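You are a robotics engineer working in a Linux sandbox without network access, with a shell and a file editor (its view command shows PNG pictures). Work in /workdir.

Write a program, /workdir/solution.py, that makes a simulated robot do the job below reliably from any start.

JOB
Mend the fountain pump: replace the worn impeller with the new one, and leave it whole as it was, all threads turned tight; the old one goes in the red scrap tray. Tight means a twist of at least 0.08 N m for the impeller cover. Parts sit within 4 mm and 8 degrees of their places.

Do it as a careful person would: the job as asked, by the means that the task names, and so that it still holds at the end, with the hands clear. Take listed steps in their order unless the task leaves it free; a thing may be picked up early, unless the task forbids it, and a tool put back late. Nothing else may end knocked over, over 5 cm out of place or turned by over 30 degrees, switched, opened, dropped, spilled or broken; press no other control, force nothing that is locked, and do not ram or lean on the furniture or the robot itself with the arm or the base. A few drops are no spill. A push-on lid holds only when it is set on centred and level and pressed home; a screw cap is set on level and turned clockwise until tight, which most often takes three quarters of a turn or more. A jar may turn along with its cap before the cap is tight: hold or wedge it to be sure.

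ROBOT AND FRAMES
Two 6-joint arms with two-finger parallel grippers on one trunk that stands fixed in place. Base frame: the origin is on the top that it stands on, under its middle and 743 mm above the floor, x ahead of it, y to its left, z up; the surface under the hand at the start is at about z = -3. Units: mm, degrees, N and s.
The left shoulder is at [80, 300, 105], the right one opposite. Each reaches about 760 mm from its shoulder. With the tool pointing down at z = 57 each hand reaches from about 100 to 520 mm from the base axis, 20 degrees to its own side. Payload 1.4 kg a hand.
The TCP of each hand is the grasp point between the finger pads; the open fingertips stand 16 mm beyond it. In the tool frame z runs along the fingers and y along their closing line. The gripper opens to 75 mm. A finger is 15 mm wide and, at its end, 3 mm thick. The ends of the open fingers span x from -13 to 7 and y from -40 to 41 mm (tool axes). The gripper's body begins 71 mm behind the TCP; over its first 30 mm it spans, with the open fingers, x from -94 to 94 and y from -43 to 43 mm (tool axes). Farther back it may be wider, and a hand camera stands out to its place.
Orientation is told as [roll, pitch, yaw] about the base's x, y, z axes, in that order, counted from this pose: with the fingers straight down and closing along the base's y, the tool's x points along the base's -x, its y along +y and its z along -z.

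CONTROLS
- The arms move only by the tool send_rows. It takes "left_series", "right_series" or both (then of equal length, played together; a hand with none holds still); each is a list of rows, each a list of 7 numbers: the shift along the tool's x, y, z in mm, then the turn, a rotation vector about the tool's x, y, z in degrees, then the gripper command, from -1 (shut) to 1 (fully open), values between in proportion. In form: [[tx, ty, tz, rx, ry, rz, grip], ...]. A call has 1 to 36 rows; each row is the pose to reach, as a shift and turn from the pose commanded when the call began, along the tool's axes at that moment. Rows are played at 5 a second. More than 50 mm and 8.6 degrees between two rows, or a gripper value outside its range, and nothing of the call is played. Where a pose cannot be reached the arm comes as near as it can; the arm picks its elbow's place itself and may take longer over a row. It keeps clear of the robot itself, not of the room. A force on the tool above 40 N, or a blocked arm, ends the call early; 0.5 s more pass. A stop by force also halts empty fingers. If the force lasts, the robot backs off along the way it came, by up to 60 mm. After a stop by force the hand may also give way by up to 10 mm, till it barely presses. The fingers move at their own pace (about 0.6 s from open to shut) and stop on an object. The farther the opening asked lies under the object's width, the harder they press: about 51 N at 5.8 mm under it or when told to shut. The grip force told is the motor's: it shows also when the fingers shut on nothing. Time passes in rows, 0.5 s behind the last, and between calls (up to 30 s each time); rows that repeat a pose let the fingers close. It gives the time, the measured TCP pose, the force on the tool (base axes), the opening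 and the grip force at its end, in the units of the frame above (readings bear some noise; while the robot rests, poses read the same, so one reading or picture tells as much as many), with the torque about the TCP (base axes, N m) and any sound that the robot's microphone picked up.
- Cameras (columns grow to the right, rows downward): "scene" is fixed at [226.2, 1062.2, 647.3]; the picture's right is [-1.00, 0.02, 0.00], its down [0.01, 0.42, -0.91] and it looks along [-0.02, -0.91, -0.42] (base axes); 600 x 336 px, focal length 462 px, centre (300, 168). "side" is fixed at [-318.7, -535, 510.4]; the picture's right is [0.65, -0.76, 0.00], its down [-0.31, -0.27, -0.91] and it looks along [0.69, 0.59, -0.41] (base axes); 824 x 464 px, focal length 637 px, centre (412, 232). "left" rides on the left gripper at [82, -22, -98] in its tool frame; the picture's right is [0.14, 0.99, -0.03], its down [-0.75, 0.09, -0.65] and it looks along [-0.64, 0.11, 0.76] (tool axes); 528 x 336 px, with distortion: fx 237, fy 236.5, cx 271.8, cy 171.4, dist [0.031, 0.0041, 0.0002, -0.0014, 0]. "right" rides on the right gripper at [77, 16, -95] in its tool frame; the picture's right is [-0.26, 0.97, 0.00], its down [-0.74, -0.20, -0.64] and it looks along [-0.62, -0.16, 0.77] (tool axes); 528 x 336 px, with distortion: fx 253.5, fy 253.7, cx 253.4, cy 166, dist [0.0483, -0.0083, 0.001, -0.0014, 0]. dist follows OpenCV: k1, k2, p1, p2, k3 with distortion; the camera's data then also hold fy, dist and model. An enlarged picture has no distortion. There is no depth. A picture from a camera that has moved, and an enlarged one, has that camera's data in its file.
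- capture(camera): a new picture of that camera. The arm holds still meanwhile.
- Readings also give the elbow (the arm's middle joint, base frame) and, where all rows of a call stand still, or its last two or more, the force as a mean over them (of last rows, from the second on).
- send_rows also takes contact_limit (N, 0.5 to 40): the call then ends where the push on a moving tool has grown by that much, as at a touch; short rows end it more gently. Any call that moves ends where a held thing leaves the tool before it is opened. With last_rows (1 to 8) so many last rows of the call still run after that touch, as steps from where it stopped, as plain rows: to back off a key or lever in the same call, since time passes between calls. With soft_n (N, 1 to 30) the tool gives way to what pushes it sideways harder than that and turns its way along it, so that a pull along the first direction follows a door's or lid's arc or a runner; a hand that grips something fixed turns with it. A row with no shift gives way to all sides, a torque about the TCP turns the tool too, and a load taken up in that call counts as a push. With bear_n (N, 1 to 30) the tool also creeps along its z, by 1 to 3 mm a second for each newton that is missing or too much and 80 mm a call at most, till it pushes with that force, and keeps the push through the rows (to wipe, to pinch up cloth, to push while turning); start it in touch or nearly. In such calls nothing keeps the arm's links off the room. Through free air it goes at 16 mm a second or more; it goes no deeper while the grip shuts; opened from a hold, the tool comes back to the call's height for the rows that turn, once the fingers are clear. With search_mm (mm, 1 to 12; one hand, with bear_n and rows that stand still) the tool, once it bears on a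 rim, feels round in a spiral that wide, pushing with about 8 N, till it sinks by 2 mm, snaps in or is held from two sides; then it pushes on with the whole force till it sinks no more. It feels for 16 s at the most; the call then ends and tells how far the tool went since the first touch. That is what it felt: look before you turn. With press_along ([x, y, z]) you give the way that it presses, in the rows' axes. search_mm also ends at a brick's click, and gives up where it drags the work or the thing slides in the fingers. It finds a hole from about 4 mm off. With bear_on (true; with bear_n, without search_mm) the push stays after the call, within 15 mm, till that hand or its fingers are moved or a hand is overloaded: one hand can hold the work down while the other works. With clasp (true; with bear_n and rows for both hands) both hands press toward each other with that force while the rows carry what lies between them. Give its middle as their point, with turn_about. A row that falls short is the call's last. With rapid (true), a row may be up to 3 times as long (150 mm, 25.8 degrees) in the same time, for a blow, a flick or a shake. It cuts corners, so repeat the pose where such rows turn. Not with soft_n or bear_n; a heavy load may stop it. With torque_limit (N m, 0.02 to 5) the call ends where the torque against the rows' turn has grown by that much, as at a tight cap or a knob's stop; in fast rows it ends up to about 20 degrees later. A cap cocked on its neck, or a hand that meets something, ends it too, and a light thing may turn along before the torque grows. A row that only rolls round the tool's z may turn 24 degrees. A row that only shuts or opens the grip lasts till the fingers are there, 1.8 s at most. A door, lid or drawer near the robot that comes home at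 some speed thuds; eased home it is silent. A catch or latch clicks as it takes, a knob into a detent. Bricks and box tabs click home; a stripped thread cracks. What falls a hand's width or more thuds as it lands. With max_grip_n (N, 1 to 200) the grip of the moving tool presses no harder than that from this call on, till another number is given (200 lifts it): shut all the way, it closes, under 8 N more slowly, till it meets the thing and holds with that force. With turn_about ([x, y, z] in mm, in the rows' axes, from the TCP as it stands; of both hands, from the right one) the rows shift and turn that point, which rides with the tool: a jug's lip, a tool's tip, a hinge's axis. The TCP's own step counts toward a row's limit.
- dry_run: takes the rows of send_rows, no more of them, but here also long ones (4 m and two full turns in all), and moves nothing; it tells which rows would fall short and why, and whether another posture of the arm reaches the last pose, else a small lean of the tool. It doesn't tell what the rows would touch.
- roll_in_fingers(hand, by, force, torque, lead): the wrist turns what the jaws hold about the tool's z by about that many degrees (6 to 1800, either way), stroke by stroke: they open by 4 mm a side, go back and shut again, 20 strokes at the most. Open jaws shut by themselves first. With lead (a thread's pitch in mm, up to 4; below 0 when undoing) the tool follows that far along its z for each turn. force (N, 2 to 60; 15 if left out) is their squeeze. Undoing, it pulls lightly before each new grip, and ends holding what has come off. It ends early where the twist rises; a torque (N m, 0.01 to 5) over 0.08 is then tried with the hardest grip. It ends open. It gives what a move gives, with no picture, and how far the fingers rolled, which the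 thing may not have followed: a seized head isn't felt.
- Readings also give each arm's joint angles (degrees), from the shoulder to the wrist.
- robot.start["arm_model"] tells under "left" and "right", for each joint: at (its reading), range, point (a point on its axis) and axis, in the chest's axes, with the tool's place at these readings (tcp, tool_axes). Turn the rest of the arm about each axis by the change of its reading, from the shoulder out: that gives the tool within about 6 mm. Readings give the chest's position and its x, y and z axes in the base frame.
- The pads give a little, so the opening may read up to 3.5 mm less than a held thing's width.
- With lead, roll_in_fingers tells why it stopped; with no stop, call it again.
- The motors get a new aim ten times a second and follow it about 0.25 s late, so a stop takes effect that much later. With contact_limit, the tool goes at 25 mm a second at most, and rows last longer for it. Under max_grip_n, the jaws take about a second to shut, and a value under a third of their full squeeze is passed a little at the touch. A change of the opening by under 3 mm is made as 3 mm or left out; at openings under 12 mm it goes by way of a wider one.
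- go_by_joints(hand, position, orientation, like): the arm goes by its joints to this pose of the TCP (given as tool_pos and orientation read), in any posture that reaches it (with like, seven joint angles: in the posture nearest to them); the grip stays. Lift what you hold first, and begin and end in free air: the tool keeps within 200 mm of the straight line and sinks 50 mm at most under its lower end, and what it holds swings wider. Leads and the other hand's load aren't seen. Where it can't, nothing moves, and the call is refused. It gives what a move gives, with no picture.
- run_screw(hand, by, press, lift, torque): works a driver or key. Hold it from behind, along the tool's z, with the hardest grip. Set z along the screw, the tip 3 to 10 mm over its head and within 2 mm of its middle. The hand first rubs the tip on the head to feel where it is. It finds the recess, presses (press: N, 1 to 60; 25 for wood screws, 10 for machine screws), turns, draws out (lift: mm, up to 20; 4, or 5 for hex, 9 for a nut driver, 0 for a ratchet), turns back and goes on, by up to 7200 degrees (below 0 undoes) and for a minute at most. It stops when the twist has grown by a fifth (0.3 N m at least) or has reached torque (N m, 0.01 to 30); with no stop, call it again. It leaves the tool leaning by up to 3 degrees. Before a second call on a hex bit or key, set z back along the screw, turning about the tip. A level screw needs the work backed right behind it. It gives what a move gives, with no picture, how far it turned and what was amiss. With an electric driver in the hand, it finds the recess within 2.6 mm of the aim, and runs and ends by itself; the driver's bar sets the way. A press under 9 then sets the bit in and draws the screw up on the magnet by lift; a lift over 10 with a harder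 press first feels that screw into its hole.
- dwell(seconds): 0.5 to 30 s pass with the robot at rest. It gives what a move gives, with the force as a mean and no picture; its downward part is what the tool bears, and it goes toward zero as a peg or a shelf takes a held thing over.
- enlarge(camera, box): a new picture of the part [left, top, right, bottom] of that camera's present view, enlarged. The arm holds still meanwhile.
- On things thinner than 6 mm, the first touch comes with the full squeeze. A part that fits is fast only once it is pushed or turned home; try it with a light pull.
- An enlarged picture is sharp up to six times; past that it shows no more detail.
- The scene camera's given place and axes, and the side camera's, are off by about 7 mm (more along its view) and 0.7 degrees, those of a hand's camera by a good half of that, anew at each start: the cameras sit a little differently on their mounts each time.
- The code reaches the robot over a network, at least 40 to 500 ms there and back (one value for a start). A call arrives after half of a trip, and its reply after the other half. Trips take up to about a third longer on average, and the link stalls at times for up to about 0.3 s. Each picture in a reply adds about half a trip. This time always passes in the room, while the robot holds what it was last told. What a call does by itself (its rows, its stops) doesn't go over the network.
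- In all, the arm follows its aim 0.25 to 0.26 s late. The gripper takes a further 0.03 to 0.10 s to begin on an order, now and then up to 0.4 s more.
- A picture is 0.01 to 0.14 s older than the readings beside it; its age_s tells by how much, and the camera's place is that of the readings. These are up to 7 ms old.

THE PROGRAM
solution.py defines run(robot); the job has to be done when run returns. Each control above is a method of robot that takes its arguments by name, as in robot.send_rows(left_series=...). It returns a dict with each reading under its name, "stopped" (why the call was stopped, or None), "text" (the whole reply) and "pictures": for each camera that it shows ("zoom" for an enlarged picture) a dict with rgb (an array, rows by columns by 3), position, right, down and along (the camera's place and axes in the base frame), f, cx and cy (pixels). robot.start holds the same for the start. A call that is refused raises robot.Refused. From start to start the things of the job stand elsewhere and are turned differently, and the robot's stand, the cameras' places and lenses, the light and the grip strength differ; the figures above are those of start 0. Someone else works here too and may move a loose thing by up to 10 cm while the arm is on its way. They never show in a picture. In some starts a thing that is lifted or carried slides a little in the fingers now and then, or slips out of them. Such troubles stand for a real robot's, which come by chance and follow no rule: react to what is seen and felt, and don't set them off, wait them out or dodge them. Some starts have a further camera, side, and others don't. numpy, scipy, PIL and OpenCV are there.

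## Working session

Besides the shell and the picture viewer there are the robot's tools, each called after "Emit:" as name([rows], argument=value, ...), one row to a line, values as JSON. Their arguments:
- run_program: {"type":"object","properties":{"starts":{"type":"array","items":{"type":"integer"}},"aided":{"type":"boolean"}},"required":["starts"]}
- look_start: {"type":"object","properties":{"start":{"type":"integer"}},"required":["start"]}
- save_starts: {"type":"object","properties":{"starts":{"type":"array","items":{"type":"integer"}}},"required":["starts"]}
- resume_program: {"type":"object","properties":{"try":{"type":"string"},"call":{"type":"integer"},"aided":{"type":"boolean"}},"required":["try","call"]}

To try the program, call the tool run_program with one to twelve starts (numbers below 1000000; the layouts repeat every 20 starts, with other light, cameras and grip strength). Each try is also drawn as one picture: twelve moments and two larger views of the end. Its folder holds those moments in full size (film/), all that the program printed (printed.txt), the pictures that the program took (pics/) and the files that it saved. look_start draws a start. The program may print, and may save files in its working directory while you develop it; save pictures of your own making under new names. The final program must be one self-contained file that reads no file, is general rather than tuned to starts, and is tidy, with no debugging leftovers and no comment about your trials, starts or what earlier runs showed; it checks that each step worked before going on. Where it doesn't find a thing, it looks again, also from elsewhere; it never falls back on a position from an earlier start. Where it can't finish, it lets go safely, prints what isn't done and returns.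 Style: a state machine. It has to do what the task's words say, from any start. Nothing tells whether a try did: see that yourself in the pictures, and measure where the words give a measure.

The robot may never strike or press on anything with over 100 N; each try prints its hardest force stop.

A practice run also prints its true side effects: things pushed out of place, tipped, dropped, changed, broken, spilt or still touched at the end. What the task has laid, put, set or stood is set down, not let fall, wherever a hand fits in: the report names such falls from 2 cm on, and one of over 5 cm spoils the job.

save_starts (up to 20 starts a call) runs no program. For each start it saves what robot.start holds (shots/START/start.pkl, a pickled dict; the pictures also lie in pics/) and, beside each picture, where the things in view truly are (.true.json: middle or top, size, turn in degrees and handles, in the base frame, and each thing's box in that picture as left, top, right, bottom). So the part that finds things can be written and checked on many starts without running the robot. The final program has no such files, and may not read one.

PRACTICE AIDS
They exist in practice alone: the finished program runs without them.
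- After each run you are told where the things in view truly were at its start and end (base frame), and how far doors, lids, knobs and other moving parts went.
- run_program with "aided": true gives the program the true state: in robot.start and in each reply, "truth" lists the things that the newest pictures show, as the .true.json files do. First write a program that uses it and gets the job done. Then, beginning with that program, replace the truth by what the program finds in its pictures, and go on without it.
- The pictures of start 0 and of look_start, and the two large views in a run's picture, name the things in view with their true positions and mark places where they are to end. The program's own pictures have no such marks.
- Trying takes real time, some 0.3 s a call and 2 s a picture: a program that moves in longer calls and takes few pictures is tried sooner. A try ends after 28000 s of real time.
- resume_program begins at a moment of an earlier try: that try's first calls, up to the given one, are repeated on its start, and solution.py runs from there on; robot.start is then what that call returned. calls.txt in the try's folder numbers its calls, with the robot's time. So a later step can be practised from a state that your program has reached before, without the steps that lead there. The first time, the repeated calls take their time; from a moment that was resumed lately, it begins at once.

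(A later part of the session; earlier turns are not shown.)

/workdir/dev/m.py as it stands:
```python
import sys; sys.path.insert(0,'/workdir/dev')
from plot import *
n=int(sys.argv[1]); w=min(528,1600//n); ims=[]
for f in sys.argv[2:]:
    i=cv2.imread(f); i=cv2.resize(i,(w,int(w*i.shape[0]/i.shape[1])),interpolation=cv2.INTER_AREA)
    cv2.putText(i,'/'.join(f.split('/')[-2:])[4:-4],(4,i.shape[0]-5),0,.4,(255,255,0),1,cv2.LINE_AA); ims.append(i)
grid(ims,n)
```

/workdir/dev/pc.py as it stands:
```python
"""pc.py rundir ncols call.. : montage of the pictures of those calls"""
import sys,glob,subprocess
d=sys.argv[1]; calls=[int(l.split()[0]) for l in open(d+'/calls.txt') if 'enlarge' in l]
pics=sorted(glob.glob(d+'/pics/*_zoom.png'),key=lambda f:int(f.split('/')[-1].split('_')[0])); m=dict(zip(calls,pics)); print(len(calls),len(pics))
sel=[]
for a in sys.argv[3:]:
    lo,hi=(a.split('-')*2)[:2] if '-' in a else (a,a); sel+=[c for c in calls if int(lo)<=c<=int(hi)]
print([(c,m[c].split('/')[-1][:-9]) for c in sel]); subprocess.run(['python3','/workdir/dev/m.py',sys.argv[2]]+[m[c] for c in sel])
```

Emit:
run_program(starts=[142,145,148,150,151,154,155,158,172,179,166,164])

```text
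start 142: the program ran to its end; ended at 1046 s after 537 calls; force stops 0; side effects: none; picture: runs/048_start142/film.png
truly, at the start (base frame, mm): new impeller middle [231.0, 218.0, 22.0], turned -69.0 degrees; foam ring middle [337.0, 92.0, 111.0], turned -105.0 degrees; strainer cage middle [337.0, 92.0, 97.0], turned -105.0 degrees; red scrap tray top [301.0, -212.0, 1.0], turned -106.0 degrees; scrap tray middle [301.0, -212.0, 11.0], turned -106.0 degrees; pump leaflet middle [549.0, 91.0, 129.0], turned -86.0 degrees; pump motor middle [328.0, 58.0, 45.0], turned -105.0 degrees
truly, at the end (base frame, mm): new impeller middle [337.0, 92.0, 54.0], turned -104.0 degrees; foam ring middle [336.0, 93.0, 111.0], turned -105.0 degrees; impeller cover middle [337.0, 92.0, 91.0], turned -105.0 degrees; strainer cage middle [337.0, 92.0, 97.0], turned -103.0 degrees; worn impeller middle [305.0, -212.0, 26.0], turned 169.0 degrees; red scrap tray top [301.0, -212.0, 1.0], turned -106.0 degrees; scrap tray middle [301.0, -212.0, 11.0], turned -106.0 degrees; pump motor middle [328.0, 58.0, 45.0], turned -105.0 degrees; pump leaflet middle [549.0, 91.0, 129.0], turned -86.0 degrees
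grip: the shaft bush is no longer where it was
The pump is mended.

start 145: the program ran to its end; ended at 1060 s after 516 calls; force stops 0; side effects: none; picture: runs/048_start145/film.png
truly, at the start (base frame, mm): new impeller middle [358.0, 193.0, 21.0], turned -110.0 degrees; foam ring middle [303.0, 78.0, 110.0], turned -85.0 degrees; strainer cage middle [303.0, 78.0, 97.0], turned -85.0 degrees; red scrap tray top [306.0, -238.0, 0.0], turned -82.0 degrees; scrap tray middle [306.0, -238.0, 10.0], turned -82.0 degrees; pump leaflet middle [615.0, 122.0, 129.0], turned -77.0 degrees; pump motor middle [306.0, 42.0, 44.0], turned -85.0 degrees
truly, at the end (base frame, mm): new impeller middle [302.0, 78.0, 53.0], turned -143.0 degrees; foam ring middle [302.0, 77.0, 110.0], turned -75.0 degrees; impeller cover middle [302.0, 78.0, 91.0], turned -85.0 degrees; strainer cage middle [302.0, 78.0, 97.0], turned -82.0 degrees; worn impeller middle [313.0, -239.0, 25.0], turned -78.0 degrees; red scrap tray top [306.0, -238.0, 0.0], turned -82.0 degrees; scrap tray middle [306.0, -238.0, 10.0], turned -82.0 degrees; pump motor middle [306.0, 42.0, 44.0], turned -84.0 degrees; pump leaflet middle [615.0, 122.0, 129.0], turned -77.0 degrees
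The pump is mended.

start 148: the program ran to its end; ended at 963 s after 516 calls; force stops 0; side effects: none; picture: runs/048_start148/film.png
truly, at the start (base frame, mm): new impeller middle [240.0, 138.0, 21.0], turned -1.0 degrees; foam ring middle [297.0, 3.0, 110.0], turned -77.0 degrees; impeller cover middle [297.0, 3.0, 91.0], turned -77.0 degrees; strainer cage middle [297.0, 3.0, 97.0], turned -77.0 degrees; red scrap tray top [348.0, -252.0, 0.0], turned -86.0 degrees; scrap tray middle [348.0, -252.0, 10.0], turned -86.0 degrees; pump motor middle [305.0, -31.0, 44.0], turned -77.0 degrees; pump leaflet middle [600.0, -62.0, 129.0], turned -76.0 degrees
truly, at the end (base frame, mm): new impeller middle [296.0, 2.0, 53.0], turned -15.0 degrees; foam ring middle [296.0, 3.0, 110.0], turned -79.0 degrees; impeller cover middle [296.0, 3.0, 91.0], turned -79.0 degrees; strainer cage middle [296.0, 3.0, 97.0], turned -77.0 degrees; worn impeller middle [349.0, -252.0, 25.0], turned -82.0 degrees; red scrap tray top [348.0, -252.0, 0.0], turned -86.0 degrees; scrap tray middle [348.0, -252.0, 10.0], turned -86.0 degrees; pump motor middle [305.0, -32.0, 44.0], turned -76.0 degrees; pump leaflet middle [600.0, -62.0, 129.0], turned -76.0 degrees
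The pump is mended.

start 150: the program ran to its end; ended at 906 s after 520 calls; force stops 0; side effects: none; picture: runs/048_start150/film.png
truly, at the start (base frame, mm): new impeller middle [299.0, -70.0, 20.0], turned -138.0 degrees; foam ring middle [274.0, 73.0, 110.0], turned -78.0 degrees; impeller cover middle [274.0, 73.0, 90.0], turned -78.0 degrees; strainer cage middle [274.0, 73.0, 96.0], turned -78.0 degrees; red scrap tray top [295.0, -181.0, -1.0], turned -76.0 degrees; scrap tray middle [295.0, -181.0, 9.0], turned -76.0 degrees; pump motor middle [281.0, 39.0, 44.0], turned -78.0 degrees; pump leaflet middle [584.0, 24.0, 128.0], turned -79.0 degrees
truly, at the end (base frame, mm): new impeller middle [273.0, 73.0, 52.0], turned -137.0 degrees; foam ring middle [273.0, 73.0, 110.0], turned -78.0 degrees; impeller cover middle [273.0, 73.0, 90.0], turned -80.0 degrees; strainer cage middle [273.0, 73.0, 96.0], turned -77.0 degrees; worn impeller middle [294.0, -177.0, 24.0], turned -63.0 degrees; red scrap tray top [295.0, -181.0, -1.0], turned -76.0 degrees; scrap tray middle [295.0, -181.0, 9.0], turned -76.0 degrees; pump motor middle [281.0, 38.0, 44.0], turned -78.0 degrees; pump leaflet middle [584.0, 24.0, 128.0], turned -79.0 degrees
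The pump is mended.

start 151: the program ran to its end; ended at 817 s after 517 calls; force stops 0; side effects: none; picture: runs/048_start151/film.png
truly, at the start (base frame, mm): new impeller middle [235.0, 189.0, 25.0], turned -120.0 degrees; foam ring middle [311.0, 72.0, 114.0], turned -92.0 degrees; impeller cover middle [311.0, 72.0, 95.0], turned -92.0 degrees; strainer cage middle [311.0, 72.0, 101.0], turned -92.0 degrees; red scrap tray top [359.0, -189.0, 4.0], turned -87.0 degrees; scrap tray middle [359.0, -189.0, 14.0], turned -87.0 degrees; pump leaflet middle [595.0, 156.0, 133.0], turned -94.0 degrees; pump motor middle [310.0, 36.0, 48.0], turned -92.0 degrees
truly, at the end (base frame, mm): new impeller middle [311.0, 72.0, 57.0], turned -151.0 degrees; foam ring middle [312.0, 71.0, 114.0], turned -126.0 degrees; impeller cover middle [311.0, 72.0, 95.0], turned -97.0 degrees; strainer cage middle [311.0, 72.0, 101.0], turned -92.0 degrees; worn impeller middle [362.0, -187.0, 29.0], turned -69.0 degrees; red scrap tray top [359.0, -189.0, 4.0], turned -87.0 degrees; scrap tray middle [359.0, -189.0, 14.0], turned -87.0 degrees; pump motor middle [310.0, 37.0, 48.0], turned -92.0 degrees; pump leaflet middle [595.0, 156.0, 133.0], turned -94.0 degrees
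The pump is mended.

start 154: the program ran to its end; ended at 896 s after 518 calls; force stops 0; side effects: none; picture: runs/048_start154/film.png
truly, at the start (base frame, mm): new impeller middle [153.0, 112.0, 18.0], turned -99.0 degrees; foam ring middle [313.0, 94.0, 107.0], turned -80.0 degrees; impeller cover middle [313.0, 94.0, 88.0], turned -80.0 degrees; strainer cage middle [313.0, 94.0, 94.0], turned -80.0 degrees; scrap tray middle [327.0, -209.0, 7.0], turned -92.0 degrees; pump leaflet middle [579.0, 201.0, 126.0], turned -93.0 degrees; pump motor middle [318.0, 59.0, 42.0], turned -80.0 degrees
truly, at the end (base frame, mm): foam ring middle [312.0, 94.0, 107.0], turned -90.0 degrees; impeller cover middle [312.0, 94.0, 88.0], turned -84.0 degrees; strainer cage middle [312.0, 94.0, 94.0], turned -83.0 degrees; worn impeller middle [316.0, -217.0, 22.0], turned -73.0 degrees; red scrap tray top [327.0, -209.0, -3.0], turned -92.0 degrees; scrap tray middle [327.0, -209.0, 7.0], turned -92.0 degrees; pump motor middle [318.0, 59.0, 42.0], turned -80.0 degrees; pump leaflet middle [579.0, 201.0, 126.0], turned -93.0 degrees
The pump is mended.

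start 155: the program ran to its end; ended at 973 s after 533 calls; force stops 0; side effects: none; picture: runs/048_start155/film.png
truly, at the start (base frame, mm): new impeller middle [155.0, 106.0, 23.0], turned 50.0 degrees; foam ring middle [307.0, 16.0, 112.0], turned -96.0 degrees; impeller cover middle [307.0, 16.0, 93.0], turned -96.0 degrees; strainer cage middle [307.0, 16.0, 99.0], turned -96.0 degrees; red scrap tray top [326.0, -242.0, 2.0], turned -92.0 degrees; scrap tray middle [326.0, -242.0, 12.0], turned -92.0 degrees; pump leaflet middle [626.0, 101.0, 131.0], turned -81.0 degrees; pump motor middle [303.0, -19.0, 46.0], turned -96.0 degrees
truly, at the end (base frame, mm): new impeller middle [306.0, 16.0, 55.0], turned 25.0 degrees; foam ring middle [307.0, 16.0, 112.0], turned -96.0 degrees; impeller cover middle [306.0, 16.0, 93.0], turned -96.0 degrees; strainer cage middle [306.0, 16.0, 99.0], turned -108.0 degrees; worn impeller middle [331.0, -242.0, 27.0], turned -79.0 degrees; red scrap tray top [326.0, -242.0, 2.0], turned -92.0 degrees; scrap tray middle [326.0, -242.0, 12.0], turned -92.0 degrees; pump motor middle [303.0, -19.0, 46.0], turned -96.0 degrees; pump leaflet middle [626.0, 101.0, 131.0], turned -81.0 degrees
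The pump is mended.

start 158: the program ran to its end; ended at 1012 s after 560 calls; force stops 0; side effects: none; picture: runs/048_start158/film.png
truly, at the start (base frame, mm): new impeller middle [223.0, 82.0, 15.0], turned 93.0 degrees; foam ring middle [312.0, 196.0, 104.0], turned -92.0 degrees; impeller cover middle [312.0, 196.0, 85.0], turned -92.0 degrees; strainer cage middle [312.0, 196.0, 91.0], turned -92.0 degrees; red scrap tray top [306.0, -137.0, -6.0], turned -83.0 degrees; pump motor middle [310.0, 160.0, 39.0], turned -92.0 degrees; scrap tray middle [306.0, -137.0, 4.0], turned -83.0 degrees; pump leaflet middle [593.0, 99.0, 123.0], turned -88.0 degrees
truly, at the end (base frame, mm): new impeller middle [308.0, 197.0, 47.0], turned 89.0 degrees; foam ring middle [308.0, 197.0, 104.0], turned -88.0 degrees; impeller cover middle [308.0, 197.0, 85.0], turned -90.0 degrees; strainer cage middle [308.0, 197.0, 91.0], turned -90.0 degrees; worn impeller middle [315.0, -129.0, 8.0], turned 144.0 degrees; red scrap tray top [306.0, -137.0, -6.0], turned -83.0 degrees; pump motor middle [308.0, 161.0, 39.0], turned -90.0 degrees; scrap tray middle [306.0, -137.0, 4.0], turned -83.0 degrees; pump leaflet middle [593.0, 99.0, 123.0], turned -88.0 degrees
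scrap: the left arm was stopped: stopped in row 8 (left hand): the held thing left the tool; the commanded pose is now the measured one
The pump is mended.

start 172: the program ran to its end; ended at 902 s after 531 calls; force stops 0; side effects: none; picture: runs/048_start172/film.png
truly, at the start (base frame, mm): new impeller middle [433.0, 155.0, 22.0], turned -67.0 degrees; foam ring middle [320.0, 144.0, 111.0], turned -95.0 degrees; impeller cover middle [320.0, 144.0, 92.0], turned -95.0 degrees; strainer cage middle [320.0, 144.0, 98.0], turned -95.0 degrees; red scrap tray top [306.0, -149.0, 1.0], turned -92.0 degrees; scrap tray middle [306.0, -149.0, 11.0], turned -92.0 degrees; pump motor middle [317.0, 108.0, 45.0], turned -95.0 degrees; pump leaflet middle [660.0, 211.0, 130.0], turned -101.0 degrees
truly, at the end (base frame, mm): new impeller middle [318.0, 145.0, 54.0], turned -34.0 degrees; foam ring middle [318.0, 145.0, 111.0], turned -94.0 degrees; impeller cover middle [318.0, 145.0, 92.0], turned -94.0 degrees; strainer cage middle [318.0, 145.0, 98.0], turned -93.0 degrees; worn impeller middle [321.0, -162.0, 26.0], turned -151.0 degrees; red scrap tray top [306.0, -149.0, 1.0], turned -92.0 degrees; scrap tray middle [306.0, -149.0, 11.0], turned -92.0 degrees; pump motor middle [316.0, 109.0, 45.0], turned -93.0 degrees; pump leaflet middle [660.0, 211.0, 130.0], turned -101.0 degrees
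The pump is mended.

start 179: the program ran to its end; ended at 1081 s after 579 calls; force stops 0; side effects: none; picture: runs/048_start179/film.png
truly, at the start (base frame, mm): new impeller middle [220.0, 137.0, 20.0], turned 12.0 degrees; foam ring middle [232.0, -48.0, 109.0], turned -81.0 degrees; impeller cover middle [232.0, -48.0, 90.0], turned -81.0 degrees; strainer cage middle [232.0, -48.0, 96.0], turned -81.0 degrees; red scrap tray top [263.0, -363.0, -1.0], turned -105.0 degrees; scrap tray middle [263.0, -363.0, 9.0], turned -105.0 degrees; pump motor middle [237.0, -83.0, 43.0], turned -81.0 degrees; pump leaflet middle [493.0, 9.0, 127.0], turned -78.0 degrees
truly, at the end (base frame, mm): new impeller middle [230.0, -48.0, 52.0], turned -20.0 degrees; foam ring middle [230.0, -48.0, 109.0], turned -73.0 degrees; impeller cover middle [230.0, -48.0, 90.0], turned -79.0 degrees; strainer cage middle [230.0, -48.0, 96.0], turned -62.0 degrees; worn impeller middle [264.0, -365.0, 24.0], turned -109.0 degrees; red scrap tray top [263.0, -363.0, -1.0], turned -105.0 degrees; scrap tray middle [263.0, -363.0, 9.0], turned -105.0 degrees; pump motor middle [236.0, -83.0, 43.0], turned -81.0 degrees; pump leaflet middle [493.0, 9.0, 127.0], turned -78.0 degrees
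The pump is mended.

start 166: the program ran to its end; ended at 913 s after 548 calls; force stops 0; side effects: none; picture: runs/048_start166/film.png
truly, at the start (base frame, mm): new impeller middle [118.0, 95.0, 21.0], turned -32.0 degrees; foam ring middle [229.0, -26.0, 110.0], turned -93.0 degrees; impeller cover middle [229.0, -26.0, 91.0], turned -93.0 degrees; strainer cage middle [229.0, -26.0, 97.0], turned -93.0 degrees; red scrap tray top [208.0, -336.0, 0.0], turned -77.0 degrees; scrap tray middle [208.0, -336.0, 10.0], turned -77.0 degrees; pump leaflet middle [488.0, 45.0, 129.0], turned -101.0 degrees; pump motor middle [227.0, -62.0, 45.0], turned -93.0 degrees
truly, at the end (base frame, mm): new impeller middle [230.0, -26.0, 53.0], turned -30.0 degrees; foam ring middle [230.0, -26.0, 110.0], turned -100.0 degrees; impeller cover middle [230.0, -26.0, 91.0], turned -93.0 degrees; strainer cage middle [230.0, -26.0, 97.0], turned -93.0 degrees; worn impeller middle [211.0, -337.0, 25.0], turned -147.0 degrees; red scrap tray top [208.0, -336.0, 0.0], turned -77.0 degrees; scrap tray middle [208.0, -336.0, 10.0], turned -77.0 degrees; pump motor middle [229.0, -62.0, 45.0], turned -91.0 degrees; pump leaflet middle [488.0, 45.0, 129.0], turned -101.0 degrees
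put_on: the impeller cover has slid in the fingers
The pump is mended.

start 164: the program ran to its end; ended at 1052 s after 534 calls; force stops 0; side effects: none; picture: runs/048_start164/film.png
truly, at the start (base frame, mm): new impeller middle [252.0, 349.0, 20.0], turned -149.0 degrees; foam ring middle [278.0, 79.0, 109.0], turned -94.0 degrees; impeller cover middle [278.0, 79.0, 90.0], turned -94.0 degrees; strainer cage middle [278.0, 79.0, 96.0], turned -94.0 degrees; red scrap tray top [271.0, -234.0, -1.0], turned -98.0 degrees; scrap tray middle [271.0, -234.0, 9.0], turned -98.0 degrees; pump leaflet middle [587.0, 169.0, 127.0], turned -102.0 degrees; pump motor middle [275.0, 44.0, 43.0], turned -94.0 degrees
truly, at the end (base frame, mm): new impeller middle [278.0, 79.0, 52.0], turned -154.0 degrees; foam ring middle [278.0, 79.0, 109.0], turned -100.0 degrees; impeller cover middle [277.0, 79.0, 90.0], turned -97.0 degrees; strainer cage middle [277.0, 79.0, 96.0], turned -92.0 degrees; worn impeller middle [275.0, -230.0, 24.0], turned 167.0 degrees; red scrap tray top [271.0, -234.0, -1.0], turned -98.0 degrees; scrap tray middle [271.0, -234.0, 9.0], turned -98.0 degrees; pump motor middle [275.0, 44.0, 43.0], turned -94.0 degrees; pump leaflet middle [587.0, 169.0, 127.0], turned -102.0 degrees
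The pump is mended.
```

```bash
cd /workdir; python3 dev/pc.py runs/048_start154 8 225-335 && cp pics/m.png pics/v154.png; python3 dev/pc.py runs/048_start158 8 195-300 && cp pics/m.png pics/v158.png
```

```text
123 123
[(232, '267'), (233, '268'), (236, '271'), (239, '275'), (241, '277'), (246, '282'), (248, '284'), (250, '286'), (252, '289'), (253, '290'), (255, '292'), (256, '293'), (262, '299'), (275, '313'), (279, '317'), (281, '319'), (284, '322'), (286, '324'), (291, '330'), (293, '332'), (295, '334'), (296, '335'), (298, '337'), (299, '338'), (303, '342'), (304, '343'), (309, '349'), (314, '354'), (318, '358'), (320, '360'), (323, '363'), (325, '365'), (330, '371'), (332, '373'), (334, '375')]
143 143
[(195, '227'), (201, '234'), (202, '235'), (203, '236'), (204, '237'), (205, '238'), (206, '239'), (207, '240'), (208, '241'), (209, '242'), (210, '243'), (211, '244'), (213, '247'), (214, '248'), (215, '249'), (216, '250'), (217, '251'), (218, '252'), (219, '253'), (220, '254'), (221, '255'), (222, '256'), (223, '258'), (224, '259'), (225, '260'), (228, '264'), (229, '265'), (232, '269'), (239, '276'), (246, '283'), (248, '286'), (250, '288'), (261, '299'), (262, '300'), (265, '304'), (268, '307'), (270, '309'), (277, '316'), (279, '318'), (281, '321'), (283, '323'), (284, '324'), (287, '327'), (288, '328'), (293, '333')]
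```

View /workdir/pics/v154.png

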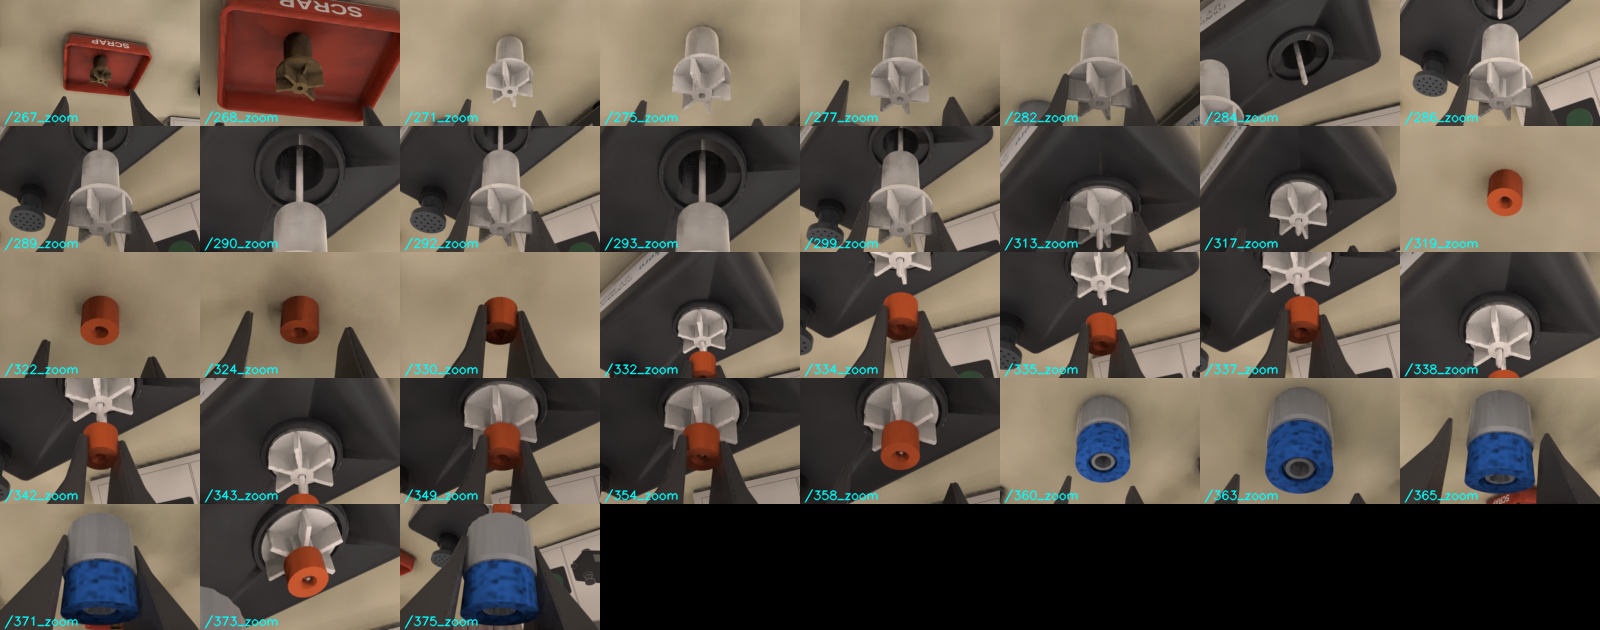

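View /workdir/pics/v158.png

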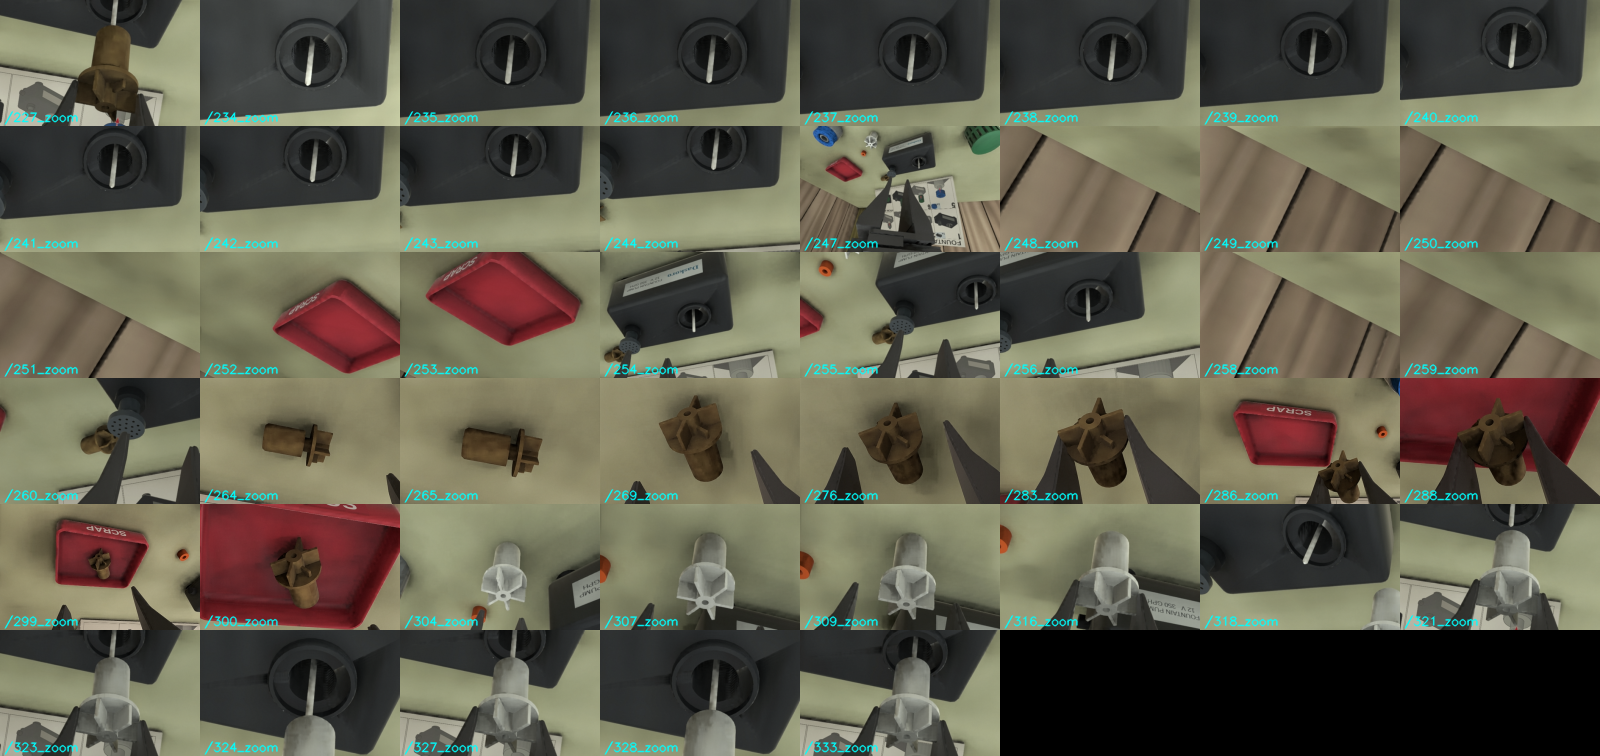

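```bash
cd /workdir && python3 dev/pc.py runs/048_start142 10 160-190 275-355 && cp pics/m.png pics/v142.png; python3 dev/pc.py runs/048_start166 10 318-548 && cp pics/m.png pics/v166.png; cmp solution.py /tmp/final_047.py && echo "solution.py unchanged"; sed -n 1,18p solution.py; grep -n -i "print(\|pickle\|imwrite\|np.load\|trial\|earlier" solution.py
```

```text
138 138
[(166, '198'), (168, '200'), (171, '203'), (173, '205'), (179, '212'), (181, '214'), (183, '216'), (282, '322'), (286, '326'), (288, '328'), (291, '331'), (292, '332'), (296, '337'), (297, '338'), (299, '340'), (300, '341'), (302, '343'), (303, '344'), (304, '345'), (306, '348'), (307, '349'), (308, '350'), (309, '351'), (310, '352'), (311, '353'), (312, '354'), (315, '357'), (316, '358'), (319, '362'), (322, '365'), (325, '368'), (332, '375'), (333, '376'), (335, '378'), (337, '380'), (339, '383'), (340, '384'), (342, '386'), (343, '387'), (347, '391'), (352, '396')]
142 142
[(318, '356'), (319, '357'), (324, '362'), (329, '367'), (333, '372'), (336, '375'), (339, '378'), (341, '380'), (349, '388'), (350, '389'), (352, '392'), (354, '394'), (358, '398'), (360, '400'), (369, '409'), (371, '411'), (374, '415'), (376, '417'), (382, '423'), (384, '425'), (386, '427'), (388, '429'), (389, '430'), (390, '431'), (393, '434'), (394, '435'), (395, '436'), (399, '440'), (406, '448'), (427, '469'), (471, '515'), (499, '544'), (501, '546'), (504, '549'), (508, '553'), (513, '558'), (515, '560'), (517, '562'), (519, '565'), (520, '566'), (521, '567'), (522, '568'), (523, '569'), (524, '570'), (528, '574'), (541, '587'), (545, '591')]
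solution.py unchanged
"""Replace the worn impeller of the fountain pump.

The pump is a stack on one upright shaft: impeller, bush, screw cover (which
carries the foam ring) and push-on strainer cage.  The arms are soft and lie
off their readings, so each part, and each part in the fingers, is measured in
the hand's own camera by fitting a model of its edges.  Units: mm and degrees.
"""
from contextlib import suppress
from dataclasses import dataclass, field, replace
from functools import cached_property
from itertools import product

import cv2
import numpy as np
from scipy.optimize import least_squares
from scipy.spatial import ConvexHull
from scipy.spatial.transform import Rotation

1599:                print(f"{state.__name__}: {trouble}")
1906:        print(f"Not done: {undone}." if undone else "The pump is mended.")
```

View /workdir/pics/v142.png

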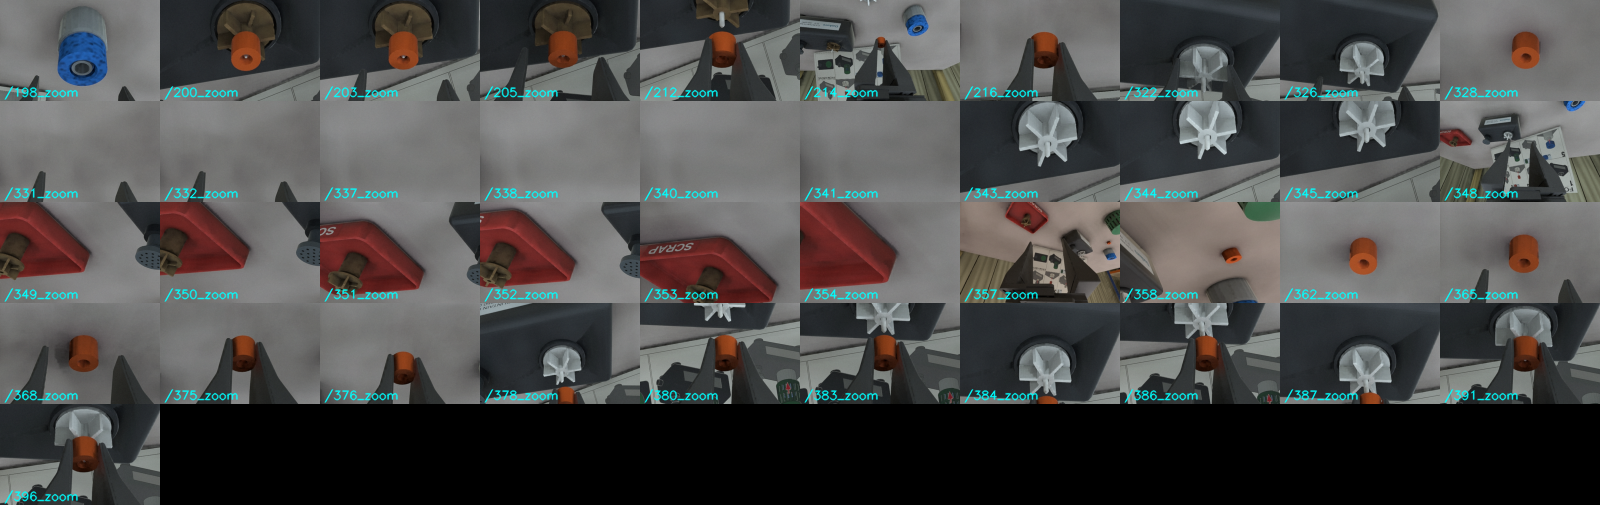

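View /workdir/pics/v166.png

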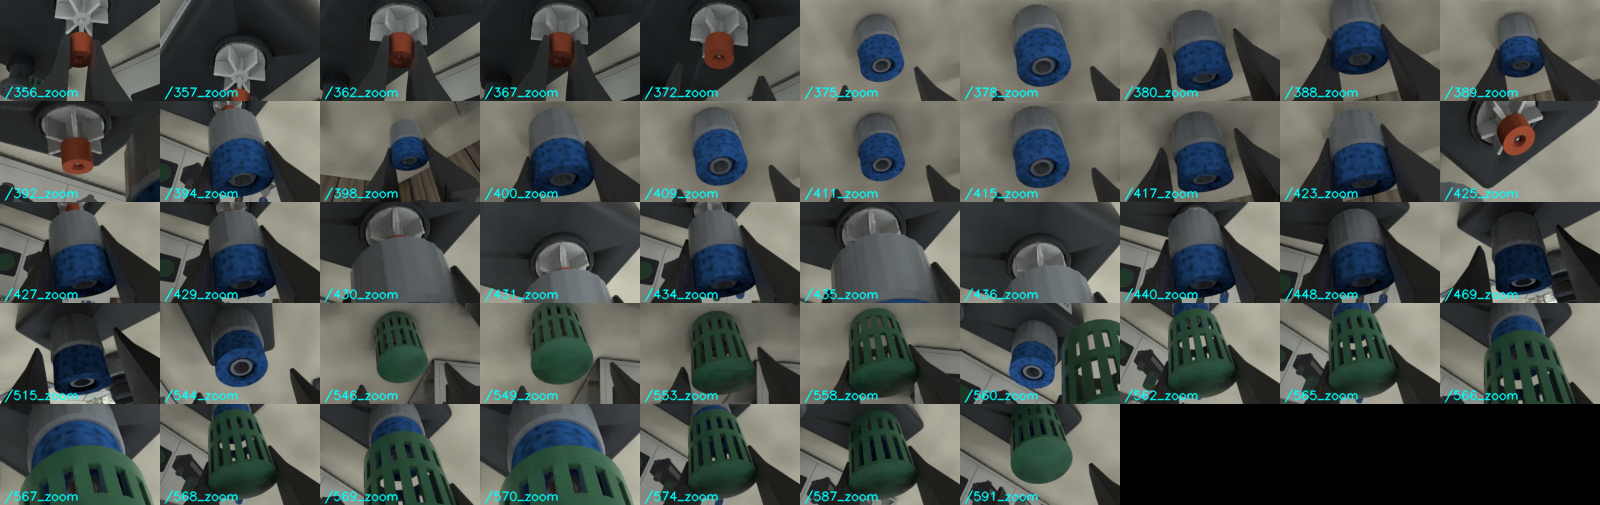

